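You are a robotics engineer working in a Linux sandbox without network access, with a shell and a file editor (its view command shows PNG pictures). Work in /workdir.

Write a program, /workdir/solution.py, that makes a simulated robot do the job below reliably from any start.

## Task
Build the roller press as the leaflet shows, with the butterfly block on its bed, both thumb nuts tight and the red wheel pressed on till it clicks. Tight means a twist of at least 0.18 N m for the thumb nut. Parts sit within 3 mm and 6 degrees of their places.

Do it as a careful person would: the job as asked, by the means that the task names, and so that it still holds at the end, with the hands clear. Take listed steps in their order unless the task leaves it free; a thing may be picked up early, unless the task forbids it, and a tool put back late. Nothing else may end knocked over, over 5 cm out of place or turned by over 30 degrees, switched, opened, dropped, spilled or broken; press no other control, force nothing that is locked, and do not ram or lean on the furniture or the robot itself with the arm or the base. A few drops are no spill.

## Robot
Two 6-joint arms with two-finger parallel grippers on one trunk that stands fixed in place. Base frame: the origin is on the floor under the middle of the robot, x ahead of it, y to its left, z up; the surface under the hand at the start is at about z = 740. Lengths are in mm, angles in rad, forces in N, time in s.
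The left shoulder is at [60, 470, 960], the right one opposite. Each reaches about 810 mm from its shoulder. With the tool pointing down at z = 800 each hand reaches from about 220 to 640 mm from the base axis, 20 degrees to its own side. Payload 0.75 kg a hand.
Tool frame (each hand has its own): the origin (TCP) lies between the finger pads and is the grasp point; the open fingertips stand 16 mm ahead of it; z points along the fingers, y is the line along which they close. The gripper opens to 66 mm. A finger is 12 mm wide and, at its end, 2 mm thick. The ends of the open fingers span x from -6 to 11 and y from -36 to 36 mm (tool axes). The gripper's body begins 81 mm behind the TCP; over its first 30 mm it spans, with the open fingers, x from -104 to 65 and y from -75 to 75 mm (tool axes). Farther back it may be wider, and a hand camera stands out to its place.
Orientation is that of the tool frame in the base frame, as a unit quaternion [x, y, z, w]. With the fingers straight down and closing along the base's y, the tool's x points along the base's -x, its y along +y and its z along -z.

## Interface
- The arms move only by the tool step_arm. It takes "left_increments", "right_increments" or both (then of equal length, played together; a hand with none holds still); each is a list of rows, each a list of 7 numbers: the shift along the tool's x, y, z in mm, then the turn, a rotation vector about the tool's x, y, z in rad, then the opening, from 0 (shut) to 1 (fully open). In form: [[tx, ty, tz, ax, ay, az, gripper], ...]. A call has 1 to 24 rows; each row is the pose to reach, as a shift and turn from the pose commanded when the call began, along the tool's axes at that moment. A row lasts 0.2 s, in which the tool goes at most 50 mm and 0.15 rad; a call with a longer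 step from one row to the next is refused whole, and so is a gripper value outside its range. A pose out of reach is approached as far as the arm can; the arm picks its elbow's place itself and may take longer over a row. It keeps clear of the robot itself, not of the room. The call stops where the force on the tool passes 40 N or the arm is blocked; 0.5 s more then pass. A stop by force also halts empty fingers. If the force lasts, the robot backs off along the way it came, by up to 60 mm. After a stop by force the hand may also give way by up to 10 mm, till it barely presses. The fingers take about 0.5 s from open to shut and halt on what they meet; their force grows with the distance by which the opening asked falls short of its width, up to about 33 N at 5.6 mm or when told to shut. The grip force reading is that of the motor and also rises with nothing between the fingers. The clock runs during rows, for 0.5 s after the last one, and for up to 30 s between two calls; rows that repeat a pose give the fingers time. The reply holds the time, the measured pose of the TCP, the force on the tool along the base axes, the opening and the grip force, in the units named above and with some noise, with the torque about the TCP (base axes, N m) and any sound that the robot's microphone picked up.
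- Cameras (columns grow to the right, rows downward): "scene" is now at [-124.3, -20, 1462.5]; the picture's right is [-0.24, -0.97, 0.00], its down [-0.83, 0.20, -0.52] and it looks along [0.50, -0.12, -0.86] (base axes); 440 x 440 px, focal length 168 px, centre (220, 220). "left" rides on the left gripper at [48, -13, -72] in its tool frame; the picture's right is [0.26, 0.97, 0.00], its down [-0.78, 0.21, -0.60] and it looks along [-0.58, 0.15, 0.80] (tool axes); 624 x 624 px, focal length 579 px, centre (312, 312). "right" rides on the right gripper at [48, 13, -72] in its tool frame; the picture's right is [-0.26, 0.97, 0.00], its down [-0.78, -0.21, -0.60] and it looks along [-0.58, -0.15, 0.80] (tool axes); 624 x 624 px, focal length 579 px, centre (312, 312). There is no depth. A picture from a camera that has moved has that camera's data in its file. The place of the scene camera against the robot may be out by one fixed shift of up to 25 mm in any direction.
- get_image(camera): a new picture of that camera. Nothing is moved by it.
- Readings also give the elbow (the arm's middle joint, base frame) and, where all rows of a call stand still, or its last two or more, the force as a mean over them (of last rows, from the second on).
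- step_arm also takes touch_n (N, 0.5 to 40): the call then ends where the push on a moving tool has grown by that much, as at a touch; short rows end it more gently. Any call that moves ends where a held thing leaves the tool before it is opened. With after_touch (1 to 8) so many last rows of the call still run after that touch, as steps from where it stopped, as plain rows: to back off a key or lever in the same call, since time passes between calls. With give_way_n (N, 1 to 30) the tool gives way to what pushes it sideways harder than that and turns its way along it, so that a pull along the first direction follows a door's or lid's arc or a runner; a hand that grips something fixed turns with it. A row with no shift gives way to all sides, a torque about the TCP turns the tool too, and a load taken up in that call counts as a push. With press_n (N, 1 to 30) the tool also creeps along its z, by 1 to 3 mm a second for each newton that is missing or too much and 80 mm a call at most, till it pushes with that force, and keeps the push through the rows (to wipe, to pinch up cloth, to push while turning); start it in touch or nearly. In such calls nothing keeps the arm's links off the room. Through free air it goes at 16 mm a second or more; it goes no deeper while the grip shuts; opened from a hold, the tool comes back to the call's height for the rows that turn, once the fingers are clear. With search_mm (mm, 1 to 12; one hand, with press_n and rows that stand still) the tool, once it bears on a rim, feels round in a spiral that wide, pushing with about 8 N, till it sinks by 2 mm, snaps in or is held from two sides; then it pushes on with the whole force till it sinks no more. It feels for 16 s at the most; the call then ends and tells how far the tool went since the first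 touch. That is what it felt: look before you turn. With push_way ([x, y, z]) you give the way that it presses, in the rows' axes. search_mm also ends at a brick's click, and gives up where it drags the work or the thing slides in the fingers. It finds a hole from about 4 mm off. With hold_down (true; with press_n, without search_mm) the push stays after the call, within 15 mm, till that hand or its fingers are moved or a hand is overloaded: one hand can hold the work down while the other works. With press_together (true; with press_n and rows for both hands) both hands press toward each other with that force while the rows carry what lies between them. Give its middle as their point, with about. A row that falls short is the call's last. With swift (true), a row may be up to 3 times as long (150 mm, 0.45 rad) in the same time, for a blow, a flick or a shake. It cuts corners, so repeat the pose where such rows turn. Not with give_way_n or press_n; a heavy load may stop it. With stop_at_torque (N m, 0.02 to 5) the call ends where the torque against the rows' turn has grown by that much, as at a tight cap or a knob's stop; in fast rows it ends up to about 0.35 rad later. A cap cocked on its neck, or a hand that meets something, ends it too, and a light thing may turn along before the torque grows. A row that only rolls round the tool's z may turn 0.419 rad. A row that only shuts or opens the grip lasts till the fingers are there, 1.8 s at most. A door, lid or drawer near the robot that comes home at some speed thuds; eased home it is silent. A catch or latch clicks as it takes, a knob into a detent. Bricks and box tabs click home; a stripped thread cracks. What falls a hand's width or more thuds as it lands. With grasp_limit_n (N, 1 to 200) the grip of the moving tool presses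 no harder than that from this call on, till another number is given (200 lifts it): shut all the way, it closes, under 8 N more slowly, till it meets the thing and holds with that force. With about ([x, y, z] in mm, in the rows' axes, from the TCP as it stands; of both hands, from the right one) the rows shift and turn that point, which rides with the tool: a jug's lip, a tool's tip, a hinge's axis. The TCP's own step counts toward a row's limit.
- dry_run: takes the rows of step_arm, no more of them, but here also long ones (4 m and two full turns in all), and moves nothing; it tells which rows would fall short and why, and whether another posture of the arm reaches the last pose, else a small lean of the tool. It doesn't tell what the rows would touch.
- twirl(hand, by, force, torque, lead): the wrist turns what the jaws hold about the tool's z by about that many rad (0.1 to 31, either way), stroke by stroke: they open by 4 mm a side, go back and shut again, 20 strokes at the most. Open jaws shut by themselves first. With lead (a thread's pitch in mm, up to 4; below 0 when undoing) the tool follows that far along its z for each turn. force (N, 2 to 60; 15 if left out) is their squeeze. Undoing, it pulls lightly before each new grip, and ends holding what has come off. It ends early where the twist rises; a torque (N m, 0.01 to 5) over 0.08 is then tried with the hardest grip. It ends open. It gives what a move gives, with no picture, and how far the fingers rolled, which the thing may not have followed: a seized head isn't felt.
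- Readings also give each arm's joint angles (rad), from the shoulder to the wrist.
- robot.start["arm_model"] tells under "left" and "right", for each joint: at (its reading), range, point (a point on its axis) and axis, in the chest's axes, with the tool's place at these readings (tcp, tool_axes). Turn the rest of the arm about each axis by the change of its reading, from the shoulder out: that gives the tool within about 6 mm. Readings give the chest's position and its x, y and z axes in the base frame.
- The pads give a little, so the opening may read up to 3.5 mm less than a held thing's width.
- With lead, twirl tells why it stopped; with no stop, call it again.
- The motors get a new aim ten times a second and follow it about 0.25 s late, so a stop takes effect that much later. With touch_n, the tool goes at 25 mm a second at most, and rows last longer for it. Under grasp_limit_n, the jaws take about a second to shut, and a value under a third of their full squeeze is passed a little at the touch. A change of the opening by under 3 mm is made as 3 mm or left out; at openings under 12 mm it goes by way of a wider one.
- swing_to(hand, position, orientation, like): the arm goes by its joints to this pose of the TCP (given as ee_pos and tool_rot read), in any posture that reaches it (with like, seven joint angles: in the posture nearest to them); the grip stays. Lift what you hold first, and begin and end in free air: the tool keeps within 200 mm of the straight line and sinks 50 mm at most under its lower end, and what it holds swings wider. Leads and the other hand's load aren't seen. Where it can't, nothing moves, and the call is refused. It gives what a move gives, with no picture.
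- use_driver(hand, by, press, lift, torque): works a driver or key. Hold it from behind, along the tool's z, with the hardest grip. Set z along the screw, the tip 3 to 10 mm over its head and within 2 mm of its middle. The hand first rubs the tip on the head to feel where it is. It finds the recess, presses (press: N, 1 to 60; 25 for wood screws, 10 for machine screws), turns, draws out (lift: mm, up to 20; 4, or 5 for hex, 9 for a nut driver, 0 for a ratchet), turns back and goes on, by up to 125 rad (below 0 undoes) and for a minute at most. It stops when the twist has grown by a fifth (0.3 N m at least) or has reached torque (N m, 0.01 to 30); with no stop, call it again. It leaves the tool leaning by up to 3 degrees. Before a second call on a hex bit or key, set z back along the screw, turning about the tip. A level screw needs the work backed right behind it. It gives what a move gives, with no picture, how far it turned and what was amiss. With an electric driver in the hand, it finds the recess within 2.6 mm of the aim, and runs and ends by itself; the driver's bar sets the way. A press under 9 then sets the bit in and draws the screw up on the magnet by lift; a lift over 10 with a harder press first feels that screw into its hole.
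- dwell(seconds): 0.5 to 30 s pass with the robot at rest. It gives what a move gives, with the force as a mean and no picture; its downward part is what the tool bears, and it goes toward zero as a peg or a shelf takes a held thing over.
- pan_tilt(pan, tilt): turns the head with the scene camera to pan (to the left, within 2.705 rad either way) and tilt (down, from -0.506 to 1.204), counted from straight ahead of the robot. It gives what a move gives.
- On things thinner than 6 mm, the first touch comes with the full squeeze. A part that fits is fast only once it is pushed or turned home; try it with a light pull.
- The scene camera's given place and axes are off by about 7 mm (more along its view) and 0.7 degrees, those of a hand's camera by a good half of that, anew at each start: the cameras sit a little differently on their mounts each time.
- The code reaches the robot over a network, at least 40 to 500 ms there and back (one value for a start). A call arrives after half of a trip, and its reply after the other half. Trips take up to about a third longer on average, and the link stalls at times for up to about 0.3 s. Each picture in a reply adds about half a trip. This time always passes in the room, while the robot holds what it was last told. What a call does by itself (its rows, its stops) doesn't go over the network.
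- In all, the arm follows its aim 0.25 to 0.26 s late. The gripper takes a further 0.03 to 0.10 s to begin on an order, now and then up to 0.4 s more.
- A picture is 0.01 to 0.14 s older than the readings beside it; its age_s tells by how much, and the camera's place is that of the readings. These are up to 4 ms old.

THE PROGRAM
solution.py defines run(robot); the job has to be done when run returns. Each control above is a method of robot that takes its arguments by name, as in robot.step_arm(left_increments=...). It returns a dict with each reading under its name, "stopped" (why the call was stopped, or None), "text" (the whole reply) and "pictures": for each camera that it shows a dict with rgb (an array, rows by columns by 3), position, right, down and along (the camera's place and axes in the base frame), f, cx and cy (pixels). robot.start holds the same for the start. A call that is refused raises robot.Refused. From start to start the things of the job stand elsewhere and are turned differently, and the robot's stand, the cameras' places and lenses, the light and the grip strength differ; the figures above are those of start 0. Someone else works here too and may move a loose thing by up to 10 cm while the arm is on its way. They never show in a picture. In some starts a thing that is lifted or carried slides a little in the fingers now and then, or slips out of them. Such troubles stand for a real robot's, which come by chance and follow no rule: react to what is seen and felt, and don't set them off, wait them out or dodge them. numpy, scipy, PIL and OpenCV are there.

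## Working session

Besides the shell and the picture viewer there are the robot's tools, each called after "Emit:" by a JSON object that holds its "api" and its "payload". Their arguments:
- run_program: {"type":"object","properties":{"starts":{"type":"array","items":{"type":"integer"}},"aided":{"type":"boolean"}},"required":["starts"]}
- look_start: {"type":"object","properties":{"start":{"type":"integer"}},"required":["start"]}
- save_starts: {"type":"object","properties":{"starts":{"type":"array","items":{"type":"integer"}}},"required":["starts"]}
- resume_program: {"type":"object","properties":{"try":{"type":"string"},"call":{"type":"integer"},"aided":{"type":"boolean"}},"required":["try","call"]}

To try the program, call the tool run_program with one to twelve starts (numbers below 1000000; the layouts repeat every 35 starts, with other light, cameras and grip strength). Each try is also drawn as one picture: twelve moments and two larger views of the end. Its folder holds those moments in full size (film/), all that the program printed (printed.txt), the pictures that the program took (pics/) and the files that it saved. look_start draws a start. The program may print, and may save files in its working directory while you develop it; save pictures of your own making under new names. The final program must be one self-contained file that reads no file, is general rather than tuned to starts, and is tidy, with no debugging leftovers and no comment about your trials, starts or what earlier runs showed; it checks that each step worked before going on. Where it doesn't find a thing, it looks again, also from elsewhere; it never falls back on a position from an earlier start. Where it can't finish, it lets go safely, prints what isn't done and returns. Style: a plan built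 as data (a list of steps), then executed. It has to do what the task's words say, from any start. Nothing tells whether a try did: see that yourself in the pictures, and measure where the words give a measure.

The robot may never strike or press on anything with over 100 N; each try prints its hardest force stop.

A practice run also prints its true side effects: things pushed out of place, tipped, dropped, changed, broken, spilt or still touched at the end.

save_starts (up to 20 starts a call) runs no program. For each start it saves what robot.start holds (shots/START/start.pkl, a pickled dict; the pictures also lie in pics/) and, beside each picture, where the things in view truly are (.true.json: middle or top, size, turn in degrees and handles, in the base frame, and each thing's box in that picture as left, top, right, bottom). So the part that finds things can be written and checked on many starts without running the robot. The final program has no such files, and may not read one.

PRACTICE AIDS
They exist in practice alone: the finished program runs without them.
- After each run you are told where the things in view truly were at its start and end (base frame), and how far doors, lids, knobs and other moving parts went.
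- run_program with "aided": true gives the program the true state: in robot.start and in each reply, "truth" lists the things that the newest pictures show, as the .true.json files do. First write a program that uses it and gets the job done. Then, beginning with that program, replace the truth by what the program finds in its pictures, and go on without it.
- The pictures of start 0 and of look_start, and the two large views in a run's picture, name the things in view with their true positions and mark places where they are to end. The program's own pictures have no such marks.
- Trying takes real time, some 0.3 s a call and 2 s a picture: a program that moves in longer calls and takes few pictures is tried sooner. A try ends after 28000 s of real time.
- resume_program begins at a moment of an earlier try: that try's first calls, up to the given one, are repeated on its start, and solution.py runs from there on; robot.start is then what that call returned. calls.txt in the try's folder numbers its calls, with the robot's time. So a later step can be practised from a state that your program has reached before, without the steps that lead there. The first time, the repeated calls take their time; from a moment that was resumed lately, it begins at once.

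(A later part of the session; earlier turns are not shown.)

```bash
cd /workdir; wc -l dev/*.py
```

```text
   222 dev/arm.py
    58 dev/belief.py
    99 dev/body.py
    14 dev/build.py
    38 dev/dv.py
     6 dev/ed.py
    20 dev/fakeworld.py
    16 dev/feas.py
    62 dev/flow.py
    93 dev/geo.py
   136 dev/hands.py
   395 dev/job.py
    22 dev/kin.py
   106 dev/layout.py
    20 dev/main.py
     9 dev/mk.py
     7 dev/off.py
   179 dev/parts.py
    30 dev/parts0.py
     8 dev/plan_view.py
   238 dev/reach.py
    56 dev/rep.py
   151 dev/scout.py
    13 dev/sh.py
   118 dev/shape.py
    14 dev/sheet.py
   245 dev/sight.py
    21 dev/small.py
    27 dev/sum.py
    38 dev/tdet.py
     9 dev/tr.py
    14 dev/truth.py
   128 dev/vis0.py
   329 dev/world.py
    65 dev/x_dev.py
    15 dev/x_joint.py
    25 dev/x_noise.py
    21 dev/x_rep.py
    54 dev/x_spy.py
    43 dev/x_survey.py
    13 dev/x_try.py
  3177 total
```

```bash
cd /workdir/dev; cat job.py
```

```text
from hands import *

import contextlib

PITCH = 1.25
STROKE = 2.8
SNUG, TIGHT = 0.1, 0.29


class Job(Hands):
    """Builds the press."""

    def __init__(self, robot):
        super().__init__(robot)
        self.steps, self.base, self.site, self.eyes = leaflet_steps(), None, None, []

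    def site_base(self):
        """Brings the base to where both arms reach all over it."""
        for _ in range(3):
            self.recount()
            self.base = self.find(BASE)
            self.base.lay_flat()
            if self.site is None:
                self.site = choose_site(self.world, self.steps)
            if not unlike(BASE.shape, self.site, self.base.pose(), 22, 12):
                break
            self.drag_base()
        self.base.credit = 2

    def drag_base(self):
        base, site, lane = self.base, self.site, self.world.middle()[1] + 16
        here = base.pose()
        turn = (yaw_of(site) - yaw_of(here) + 180) % 360 - 180
        marks = [(*here[:2, 3], 0), (here[0, 3], lane, 0), (site[0, 3] + 25, lane, turn), (*site[:2, 3], turn)]
        marks = np.array(marks if unlike(BASE.shape, site, here, 40, 25) else marks[::3])
        run = np.r_[0, np.cumsum(np.linalg.norm(np.diff(marks, axis=0) * (1, 1, 1.5), axis=1))]
        marks = np.array([np.interp(np.linspace(0, run[-1], int(run[-1] / 14) + 2), run, column) for column in marks.T]).T
        stops = np.array([pose((x, y, here[2, 3]), rot("z", yaw_of(here) + a)) for x, y, a in marks])
        berth = Berth(BASE, here, UP, 0, room_in(self.world, base), 6)
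        tools, choices = stops[:, None] @ inv(here) @ berth.tools, []
        for arm in self.body.arms:
            q = arm.joints(tools)
            goes = np.cumprod((strain(q) < 5) & off_robot(tools) & (abs(np.diff(q, axis=0, prepend=q[:1])).max(2) < 0.6), axis=0)
            costs = berth.strains(arm) + [grasp.cost for grasp, _ in berth.options] + 20 * (1 - goes.mean(0))
            costs += [berth.tightness(k) if cost < np.inf else 0 for k, cost in enumerate(costs)]
            choices.append((costs.min(), arm, costs.argmin(), goes[:, costs.argmin()].sum()))
        cost, arm, k, count = min(choices, key=lambda choice: choice[0])
        if cost == np.inf:
            raise Trouble("no way to grip the base")
        self.take(arm, base, berth, k)
        self.haul(arm, base, stops[1:count])
        self.release_base(arm)

    def release_base(self, arm):
        base = self.base
        self.release(arm, base.opening)
        base.unsettle((6, 6, 0), (0, 0, 6))
        base.lay_flat()
        for eye in (arm, self.body.other(arm)):
            self.face(eye, base.middle(), [(base.shape, base.pose())], slopes=(40, 50, 60), distances=(300, 360))
            self.watch(eye, base)

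    def host(self, step):
        return self.base if step.host is None else step.host.thing

    def frame(self, step):
        """The base's pose, put right across a step's way by the part that guides it."""
        T = self.base.pose()
        guided = T if step.host is None else step.host.thing.pose() @ inv(step.host.place)
        way = guided[:3, :3] @ step.way
        return shifted(guided, way * (way @ ((T - guided) @ step.place)[:3, 3]))

    def target(self, step, out=0.0):
        """The pose of a step's part, so many mm before its place."""
        return self.frame(step) @ shifted(step.place, step.way * out)

    def inward(self, step):
        return -self.frame(step)[:3, :3] @ step.way

    def aside(self, step):
        """How far, and to which side, a step's part is off its way."""
        at, way = (step.thing.pose() - self.target(step))[:3, 3], self.inward(step)
        return at - way * (at @ way)

    def offset(self, step):
        """How far a step's part is from its place: along its way and across it in mm, and in degrees."""
        T, goal = step.thing.pose(), self.target(step)
        return (goal - T)[:3, 3] @ self.inward(step), np.linalg.norm(self.aside(step)), turn_between(step.kind.shape, goal, T)

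    def measure(self, step):
        """Looks at a step's part and its guide with the cameras that are turned on them; gives the part's fits."""
        before = self.base.pose()
        fits = [self.watch(eye, *dict.fromkeys([self.base, self.host(step)]), step.thing) for eye in self.eyes]
        if unlike(BASE.shape, before, self.base.pose(), 20, 15):
            raise Trouble("the base has moved")
        return fits

    def remeasure(self, step):
        """Measures anew after a touch, which may have shifted things."""
        thing = step.thing
        self.base.unsettle((1, 1, 0), (0, 0, 0.5))
        if step.host is not None:
            step.host.thing.unsettle(1, 1.5)
        if thing.carrier in self.body.arms:
            thing.slide(0.7, 1.5)
            self.belief.loosen(thing.carrier.slack, spread(0.8, 0.2))
        else:
            thing.unsettle(1.2, 1.2)
        return self.measure(step)

    def bring(self, step, out, free=True, aside=(0, 0, 0)):
        thing = step.thing
        self.body.line(thing.carrier, shifted(self.target(step, out), aside) @ inv(thing.place.value), 4, free)

    def is_in(self, step):
        return step.thing in self.world.things and step.thing.carrier is self.base

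    def fit(self, step):
        """Carries out a step of the leaflet, goes on with it, or sees that it is done."""
        if self.is_in(step) and self.behold(step):
            return
        if self.is_in(step):
            self.regrip(step)
        else:
            self.fetch(step)
            self.insert(step)
        step.thing.credit = 2
        getattr(self, step.ending)(step)
        self.remeasure(step)
        if not self.sits(step):
            raise Trouble(f"the {step.kind.name} does not sit right")

    def behold(self, step):
        """Looks afresh at a part that was left in the press; True if its step is done. One that has come off counts as loose again."""
        thing = step.thing
        subjects, bearings = [(thing.shape, thing.pose()), (BASE.shape, self.base.pose())], np.arange(-65, 50, 20) + self.dice.uniform(0, 20)
        self.eyes = [arm for arm in self.body.arms if self.face(arm, thing.middle(), subjects, bearings=bearings)]
        qualities = [fit.quality for fit in self.remeasure(step) if fit and fit.share > 0.25]
        along, across, turn = self.offset(step)
        if max(qualities, default=1) < 0.3:
            self.world.forget(thing)
        elif across > 8 or turn > 12 or along > step.travel - step.bite + 1:
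            thing.hand_to(None)
            thing.credit = 1
        return self.is_in(step) and self.sits(step) and not step.unfastened

    def sits(self, step):
        """Whether a part is in its place, as last measured. Each miss makes the next check a little more lenient."""
        along, across, turn = self.offset(step)
        right = max(abs(along), across, turn / max(1.8, 50 / step.kind.shape.radius)) < step.leeway
        step.leeway = min(step.leeway + 0.15 * (not right), 3)
        return right

    def fetch(self, step):
        """Brings a part to the start of its way in, by way of a spot on the table if one grip will not do."""
        self.recount()
        if step.thing not in self.world.things:
            step.thing = None
            self.find(step.kind)
        for _ in range(4):
            place = place_berth(step, self.frame(step), room_in(self.world, step.thing))
            if np.min(place.costs(self.body.arms)) == np.inf:
                raise Trouble(f"no room to put the {step.kind.name} in")
            carry = self.plan_carry([step.thing] if step.thing else self.loose(step.kind), place)
            step.thing = carry.thing
            self.carry(carry)
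            if carry.place.T is place.T:
                return
            self.set_down(carry)
        raise Trouble(f"the {step.kind.name} does not get any nearer")

    def plan_carry(self, things, place):
        """The next carry on the way to a place. Loose things that seem to offer no grip will be looked for anew."""
        held = things[0].carrier is not None
        carry = next_carry(self.world, things, place) or held and lay_down(self.world, things[0])
        if not carry:
            for thing in things * (not held):
                self.world.forget(thing)
            raise Trouble(f"no way to grip the {place.kind.name}")
        return carry

    def grip_for(self, step, arms, also=()):
        """The arm, the berth and its option with which a part that is in the press is best gripped."""
        thing = step.thing
        berth = Berth(step.kind, thing.pose(), -self.inward(step), 0, room_in(self.world, thing, also=also), 7)
        carry = Carry(thing, berth, berth, arms)
        if carry.cost == np.inf:
            raise Trouble(f"no way to grip the {step.kind.name}")
        return carry.arm, thing, berth, carry.taking

    def regrip(self, step):
        """Takes hold again of a part that is on its guide, but not home."""
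        self.take(*self.grip_for(step, self.body.arms))
        self.attend(step, self.offset(step)[0] + 3)

    def attend(self, step, out):
        """Turns both cameras on a part in the hand and its guide, for its way in from so many mm before its place."""
        arm = step.thing.carrier
        seen = self.observe(arm, step.thing, self.host(step), [self.target(step, out), self.target(step, step.short)])
        self.eyes = [self.body.other(arm)] * seen + [arm]
        self.measure(step)

    def tries(self, step, count):
        """Counts tries and gives for each how far to aim aside, which allows for the side to which the last one missed."""
        allowance = np.zeros(3)
        for attempt in range(count):
            yield attempt, allowance + 0.5 * (attempt > 1) * np.cross(self.dice.normal(size=3), self.inward(step))
            allowance = np.clip(allowance - 0.4 * self.aside(step), -1.5, 1.5)

    def insert(self, step):
        """Lines a part up before its guide and tries it in, till it goes."""
        self.attend(step, step.travel + 4)
        for attempt, aside in self.tries(step, 12):
            if attempt:
                self.back_out(step, step.travel + 11)
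            self.line_up(step, step.travel)
            if self.enter(step, aside):
                return
        raise Trouble(f"the {step.kind.name} does not go in")

    def back_out(self, step, out):
        self.body.relax(step.thing.carrier)
        self.bring(step, out, free=False)
        self.remeasure(step)

    def line_up(self, step, mouth):
        for out in (7, 5, 3.5):
            self.bring(step, mouth + out, free=mouth == step.travel)
            self.measure(step)
            along, across, turn = self.offset(step)
            if across < 2 and turn < 0.8 and along < mouth + 9:
                break

    def enter(self, step, aside):
        """Pushes a part lightly into its guide's mouth, and a little harder if it catches there. False if it stays out."""
        thing = step.thing
        for beyond in (3, 7):
            goal = self.target(step, max(step.travel - step.bite - beyond, step.short))[:3, 3] + aside
            self.body.advance(thing.carrier, thing.place.value[:3, 3], goal, self.inward(step))
            self.remeasure(step)
            along, across, _ = self.offset(step)
            depth = step.travel - along
            if not step.bite - 1.4 < depth < step.bite:
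                break
        return depth >= step.bite and across < 3.5

    def seat(self, step):
        """Lowers a part along its guide till it sits, and lets go. Where it catches, it is lifted and aimed anew."""
        thing, left = step.thing, 0
        if 0 < step.ledge < self.offset(step)[0]:
            self.line_up(step, step.ledge)
        for attempt, aside in self.tries(step, 8):
            if attempt:
                self.back_out(step, min(step.short + max(1.8 * left, left + 3), step.travel - step.bite))
            self.bring(step, step.short - min(0.5 + attempt, 2.5), False, aside)
            self.remeasure(step)
            along, across, _ = self.offset(step)
            left = along - step.short
            if left < 2.2 and (across < 1.3 or attempt > 2):
                break
        self.release(thing.carrier, thing.opening, self.base)
        self.expect(step, step.short + 2)

    def expect(self, step, mm):
        """Takes it that a part has gone on by so much toward its place."""
        step.thing.place.value = shifted(step.thing.place.value, -step.way * np.clip(self.offset(step)[0], 0, mm))

    def screw(self, step):
        """Runs a nut down its rod stroke by stroke, till it is tight."""
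        nut, arm = step.thing, step.thing.carrier
        nut.hand_to(self.base)
        self.body.relax(arm)
        for _ in range(14):
            start = arm.aim[5]
            step.unfastened = not self.wind_on(step, arm)
            self.expect(step, PITCH * (arm.aim[5] - start) / (2 * np.pi))
            if not step.unfastened:
                self.release(arm, nut.width + 9)
                return
            self.body.relax(arm)
            self.body.grip(arm, nut.width + 22)
            self.body.roll(arm, 0)
            self.body.roll(arm, -STROKE)
            self.remeasure(step)
            self.centre_on(step, arm)
        raise Trouble(f"the {step.kind.name} does not get tight")

    def wind_on(self, step, arm):
        """Turns a nut on by a stroke, in short steps once the twist rises. True if it has become tight."""
        self.body.grip(arm, 0)
        if abs(arm.width - step.thing.width) > 4:
            raise Trouble(f"the {step.kind.name} is not between the fingers")
        self.body.strive({arm: arm.pressing(arm.q, 4 * self.inward(step))})
        twists = [0]
        while arm.aim[5] < STROKE - 0.05 and min(twists[-2:]) < TIGHT:
            self.body.orbit(arm, min(arm.aim[5] + (1.12 if twists[-1] < SNUG else 0.14), STROKE), self.inward(step))
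            twists.append(-arm.twist)
        return min(twists[-2:]) >= TIGHT

    def centre_on(self, step, arm):
        """Sets the open fingers square round a nut."""
        T = arm.tool()
        upright = twist(np.r_[0, 0, 0, np.cross(T[:3, 2], self.inward(step))]) @ T
        goal = pose((step.thing.pose() @ grasps(NUT)[0].T @ PAD)[:3, 3], upright[:3, :3]) @ inv(PAD)
        if np.linalg.norm(untwist(inv(T) @ goal) / spread(1.3, 1.5)) > 1:
            self.body.line(arm, goal, 4)
            self.body.relax(arm)

    def press_on(self, step):
        """Pushes the wheel on while the other hand holds the press by its bridge, and sets the roller back in the middle."""
        wheel, arm = step.thing, step.thing.carrier
        if step.unfastened:
            other = self.body.other(arm)
            bridge = next(earlier for earlier in self.steps if earlier.kind is BRIDGE)
            self.body.relax(arm)
            self.clasp(*self.grip_for(bridge, [other], arm_solids(arm)))
            self.push_home(step, arm, other)
            self.release(other, other.width + 8)
            wheel.slide(2, 2)
            self.base.unsettle((3, 3, 0), (0, 0, 2))
            step.host.thing.unsettle(2, 1)
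            self.attend(step, 0)
        for _ in range(5):
            off = (self.target(step.host) - step.host.thing.pose())[:3, 3] @ self.inward(step)
            if abs(off) < 1.2:
                break
            before = arm.tool()[:3, 3]
            self.body.advance(arm, (0, 0, 0), before + off * self.inward(step), self.inward(step))
            self.body.relax(arm)
            step.host.thing.unsettle(2, 1)
            self.remeasure(step)
        self.release(arm, wheel.opening, self.base)

    def push_home(self, step, arm, other):
        """Pushes a part harder and harder against the other hand till it clicks."""
        way, start, stand, clicks = self.inward(step), arm.tool(), other.q, self.body.clicks
        for force in range(4, 37, 4):
            gone = (arm.tool() - start)[:3, 3] @ way
            q = arm.joints(shifted(start, gone * way))
            if self.body.clicks > clicks or gone > 25 or np.isnan(q).any():
                break
            brace = -0.8 * max(force - 5, 0) * way - 8 * np.array(UP)
            self.body.strive({arm: arm.pressing(q, force * way), other: other.pressing(stand, brace, rub=0)})
        self.body.relax(arm, other)
        step.unfastened = self.body.clicks == clicks
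        if step.unfastened:
            raise Trouble(f"the {step.kind.name} does not click")

    def recover(self):
        """Brings the hands into a state from which any step can begin."""
        self.body.relax(*self.body.arms)
        if self.site is not None:
            self.base.unsettle((3, 3, 0), (0, 0, 2))
        for arm in self.body.arms:
            for thing in self.held(arm):
                if thing is self.base:
                    self.release_base(arm)
                elif arm.width < thing.width - 6:
                    self.world.forget(thing)
                elif thing.credit > 1:
                    self.release(arm, thing.opening, self.base)
            if not self.held(arm) and arm.opening < OPEN:
                self.release(arm, min(max(arm.width + 7 * (arm.opening == 0), 4), OPEN))
        for arm in self.body.arms:
            self.draw_back(arm)
            if arm.adrift and self.park(arm):
                with contextlib.suppress(self.robot.Refused):
                    self.body.regain(arm)

    def persist(self, action, *things, tries=8):
        """Does something, if need be several times over. False if it does not come off."""
        for attempt in range(tries):
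            self.intent = []
            try:
                if attempt:
                    self.recover()
                action(*things)
                return True
            except (Trouble, self.robot.Refused) as trouble:
                print(f"Trying again: {trouble}")
                self.world.snags += self.intent
        return False

    def stand_clear(self):
        """Puts down whatever is in a hand, and takes the arms away."""
        self.recover()
        for arm in self.body.arms:
            for thing in self.held(arm):
                carry = lay_down(self.world, thing)
                if carry is None:
                    raise Trouble(f"no spot for the {thing.kind.name}")
                self.carry(carry)
                self.set_down(carry)
        if not all([self.park(arm) for arm in self.body.arms]):
            raise Trouble("no clear path away from the press")
```

```bash
cd /workdir/dev; cat hands.py body.py main.py
```

```text
from scout import *


class Hands(Scout):
    """Takes things up and puts them down, by sight."""

    def watch(self, eye, *things):
        """Takes a picture and measures the things in it; gives the fit of the last."""
        picture = self.look(eye)
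        return [self.world.match(picture, thing) for thing in things][-1]

    def inspect(self, eye, thing):
        """Makes sure from close by that a loose thing lies as was thought."""
        before = thing.pose()
        fit = self.world.examine(self.look(eye), thing)
        if fit is None or fit.quality < 0.33:
            self.world.forget(thing)
            raise Trouble(f"the {thing.kind.name} is not where it was")
        if unlike(thing.shape, before, thing.pose(), 12, 15):
            raise Trouble(f"the {thing.kind.name} lies otherwise than it seemed")

    def clasp(self, arm, thing, berth, k):
        """Shuts a hand on a thing as an option of its berth has it; gives the tool's pose in the thing's frame."""
        grasp = berth.options[k][0]
        hand = berth.twin(k) @ grasp.T
        ready = lambda back: thing.pose() @ hand @ pose((0, 0, -back))
        self.intent = [berth.tools[k]]
        self.go(arm, arm.joints(ready(BACK_OFF)))
        (self.inspect if thing.carrier is None else self.watch)(arm, thing)
        arm.opening = berth.opening(k)
        self.body.line(arm, ready(18), 6)
        self.watch(arm, thing)
        self.body.line(arm, ready(0), 5)
        miss = np.linalg.norm((inv(ready(0)) @ arm.tool())[:3, 3] * (1, 0.6, 0.6))
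        if miss > 6:
            raise Trouble(f"the hand does not get to the {thing.kind.name}")
        if miss > 1.5:
            self.body.advance(arm, (0, 0, 0), ready(0)[:3, 3], ready(0)[:3, 2])
        self.body.relax(arm)
        self.body.grip(arm, 0)
        if not -5 < arm.width - grasp.width < 2.5:
            thing.unsettle(5, 10)
            raise Trouble(f"the {thing.kind.name} is not between the fingers")
        return hand

    def take(self, arm, thing, berth, k):
        """Takes hold of a thing, which the fingers draw square and into their middle."""
        hand = self.clasp(arm, thing, berth, k)
        thing.hand_to(arm)
        thing.width, thing.opening, thing.way_out = arm.width, berth.opening(k), berth.way
        self.belief.loosen(thing.place, grip_cov(inv(hand), (0.7, 3, 0.7), (4, 1.5, 4)))
        J = np.zeros((6, len(self.belief.cov)))
        J[:, thing.place.at] = adjoint(thing.place.value)
        self.belief.impose(J, -untwist(thing.place.value @ hand), spread((1e3, 0.5, 1e3), (1, 1e3, 1)))

    def check_grip(self, arm, thing, hold):
        """Makes sure that a thing is still between the fingers, and about as it was planned for."""
        if arm.width < thing.width - 6:
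            raise Trouble(f"the {thing.kind.name} has slipped out")
        thing.slide(1, 1.5)
        self.watch(arm, thing)
        if np.linalg.norm(untwist(inv(PAD) @ thing.place.value @ inv(hold) @ PAD) / spread(7, 12)) > 1:
            raise Trouble(f"the {thing.kind.name} has slid in the fingers")

    def release(self, arm, opening, carrier=None):
        """Lets go of what a hand holds, and draws the hand back."""
        self.body.relax(arm)
        for thing in self.held(arm):
            thing.hand_to(carrier)
        self.body.grip(arm, opening)
        self.body.retreat(arm, -BACK_OFF * arm.tool()[:3, 2])
        self.body.grip(arm, OPEN)

    def carry(self, carry):
        """Takes a thing up, if it is not in the hand yet, and brings it to the start of its way into a berth."""
        arm, thing, place = carry.arm, carry.thing, carry.place
        loose = thing.carrier is None
        if loose:
            self.take(arm, thing, carry.pick, carry.taking)
            thing.turn(carry.pick.twin(carry.taking))
        thing.turn(inv(place.twin(carry.putting)))
        hold = thing.place.value
        if loose:
            self.body.retreat(arm, (0, 0, LIFT), free=False)
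            self.draw_back(arm)
            self.check_grip(arm, thing, hold)
        self.intent = [place.tools[carry.putting]]
        self.go(arm, arm.joints(shifted(place.T, place.way * place.travel) @ inv(thing.place.value)))
        self.check_grip(arm, thing, hold)
        thing.opening, thing.way_out = place.opening(carry.putting), place.way

    def set_down(self, carry):
        """Stands a held thing on the spot that it hangs over."""
        arm, thing = carry.arm, carry.thing
        self.body.line(arm, shifted(carry.place.T, (0, 0, -2.5)) @ inv(thing.place.value), 4, free=False)
        self.release(arm, thing.opening)
        thing.unsettle(2, 3)
        self.world.examine(self.look(arm), thing)

    def draw_back(self, arm):
        """Takes a hand, with what it holds, clear of the things that it is among."""
        for _ in range(4):
            held = self.held(arm)
            if self.room(arm).gap(movers(arm, arm.q, held), 2) >= 2:
                return
            self.body.retreat(arm, 22 * (held[0].way_out if held else -arm.tool()[:3, 2]), free=False)

    def haul(self, arm, base, stops):
        """Drags the base over the table through some poses."""
        hold = inv(base.place.value)
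        for T in stops:
            for _ in range(3):
                self.body.follow(arm, [arm.joints(T @ hold)], 6, free=False, load=0.9 * arm.lag())
                if np.linalg.norm(untwist(inv(T @ hold) @ arm.tool()) / spread(14, 9)) < 1:
                    break
            else:
                return

    def observe(self, arm, thing, host, poses):
        """Turns the other hand's camera on a held thing at the first of its poses to come, clear of them all."""
        also = [(SWEEP, T @ inv(thing.place.value)) for T in poses if thing.kind is NUT] + arm_solids(arm)
        also += [solid for T in poses for solid in hand_solids(T @ inv(thing.place.value), OPEN, arm.name)]
        focus = apply(poses[0], thing.shape.middle * (1, 1, 0))
        return self.face(self.body.other(arm), focus, [(thing.shape, poses[0]), (host.shape, host.pose())], also)


def turn_between(shape, A, B):
    """The angle in degrees between two poses of a shape."""
    if shape.spin is not None:
        return np.degrees(np.arccos(min(A[:3, shape.spin] @ B[:3, shape.spin], 1)))
    return np.degrees(np.linalg.norm(untwist(inv(A) @ B)[3:]))


def unlike(shape, A, B, mm, degrees):
    """Whether two poses of a shape differ by more than so much."""
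    return np.linalg.norm(apply(A, shape.middle) - apply(B, shape.middle)) > mm or turn_between(shape, A, B) > degrees
from arm import *


class Trouble(Exception):
    """Something did not go as planned; the step may be tried again."""


class Body:
    """Moves the arms and keeps their readings up to date."""

    def __init__(self, robot):
        self.robot, self.belief = robot, Belief()
        self.arms = [Arm(name, self.belief, robot.start) for name in ("left", "right")]
        self.left, self.right = self.arms
        self.reply, self.clicks = robot.start, 0

    def other(self, arm):
        return self.right if arm is self.left else self.left

    def note(self, reply):
        self.reply = reply
        self.clicks += "click" in reply["text"]
        for arm in self.arms:
            arm.read(reply)
        return reply

    def send(self, aims):
        """Sends rows of aims for one arm or both."""
        for first in range(0, max(map(len, aims.values())), 24):
            batch = {arm: rows[first:first + 24] for arm, rows in aims.items()}
            rows = {arm.name + "_increments": arm.rows(batch[arm], arm.opening) for arm in batch}
            reply = self.note(self.robot.step_arm(**rows))
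            stopped = reply["stopped"] or "out of reach" in reply["text"] and "the arm fell short of its pose"
            for arm in batch:
                arm.aim = arm.q if reply["stopped"] else arm.q + arm.lead(arm.q, arm.way) if stopped else batch[arm][-1]
                arm.adrift |= bool(stopped)
            if stopped:
                raise Trouble(stopped)

    def regain(self, arm):
        """Sets the aim anew, to where the arm is, after the robot has changed it by itself. For free air only."""
        aim = arm.at_ease()
        T = arm.shoulder @ chain(aim)[-1]
        self.note(self.robot.swing_to(hand=arm.name, position=T[:3, 3].tolist(),
                                      orientation=Rotation.from_matrix(T[:3, :3]).as_quat().tolist(),
                                      like=np.insert(aim * arm.signs, 2, 0).tolist()))
        arm.aim, arm.way, arm.adrift = aim, np.zeros(6), False

    def follow(self, arm, path, speed=30.0, free=True, load=0):
        """Moves along a path of joint angles. A move through free air teaches about the friction."""
        if np.isnan(path).any():
            raise Trouble("a pose is out of reach")
        before = arm.q
        aims, arm.way = arm.aims(paced([arm.q, *path], speed), load)
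        self.send({arm: aims})
        if free and not arm.adrift:
            arm.learn(before, path[-1])

    def line(self, arm, T, speed=12.0, free=True):
        """Moves the tool straight to a pose."""
        self.follow(arm, arm.joints(np.array([between(arm.tool(), T, k / 6) for k in range(1, 7)])), speed, free)

    def retreat(self, arm, by, free=True):
        """Shifts the tool, and leans it toward the shoulder as far as the arm's reach calls for."""
        T = arm.tool()
        axis = unit(np.cross((0, 0, 1), (arm.shoulder - T)[:3, 3])) @ T[:3, :3]
        goals = np.array([shifted(T @ twist(np.r_[0, 0, 0, axis * lean]), by) for lean in (0, 0.1, 0.2, 0.35)])
        self.line(arm, goals[np.isnan(arm.joints(goals)[:, 0]).argmin()], 7, free)

    def advance(self, arm, point, target, way):
        """Takes a point of the tool to a target ahead; the heavy joints keep to the way, the light ones steer."""
        q = arm.joints(shifted(arm.tool(), way * ((target - apply(arm.tool(), point)) @ way)))
        if not np.isnan(q).any():
            q += arm.swerve(q, point, target - apply(arm.tool(q), point), way)
        self.follow(arm, [q], 4.0, free=False)

    def strive(self, aims):
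        """Shifts the aims of one arm or both, in step."""
        count = max(len(paced([arm.aim, aim], 12)) for arm, aim in aims.items())
        self.send({arm: np.linspace(arm.aim, aim, count + 1)[1:] for arm, aim in aims.items()})

    def relax(self, *arms):
        self.strive({arm: arm.at_ease() for arm in arms})

    def roll(self, arm, angle):
        """Turns a hand about its own axis, by at most half a turn, till its last joint aims at an angle."""
        count = int(abs(angle - arm.aim[5]) / 0.35) + 1
        self.send({arm: np.linspace(arm.aim, [*arm.aim[:5], angle], count + 1)[1:]})

    def orbit(self, arm, angle, axis):
        """Turns a hand about an axis through its pads till its last joint aims at an angle; the light joints keep the pads in place."""
        count, point = int(abs(angle - arm.aim[5]) / 0.141) + 1, PAD[:3, 3]
        turns = np.linspace(0, angle - arm.aim[5], count + 1)[1:, None] * np.eye(6)[5]
        drifts = apply(arm.tool(), point) - [apply(arm.tool(arm.q + turn), point) for turn in turns]
        self.send({arm: [arm.aim + turn + arm.swerve(arm.q + turn, point, drift, axis) for turn, drift in zip(turns, drifts)]})

    def grip(self, arm, opening):
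        arm.opening = opening
        self.send({arm: [arm.aim]})
from job import *


def plan_for(job):
    """The whole job as a list of steps: what each is to achieve, the action, and what that acts on."""
    plan = [("find the base", job.get_bearings), ("find the parts", job.survey), ("bring the base within reach", job.site_base)]
    for step in job.steps:
        plan.append((f"fit the {step.kind.name}", job.fit, step))
        plan += [(f"confirm the {earlier.kind.name}'s place", job.fit, earlier) for earlier in step.nudges]
    return plan


def run(robot):
    job = Job(robot)
    plan = plan_for(job)
    while plan and job.persist(*plan[0][1:]):
        plan.pop(0)
    clear = job.persist(job.stand_clear, tries=3)
    undone = [name for name, *_ in plan] + ["take the hands clear"] * (not clear)
    print("Not done: " + "; ".join(undone) if undone else "The press is built.")
```

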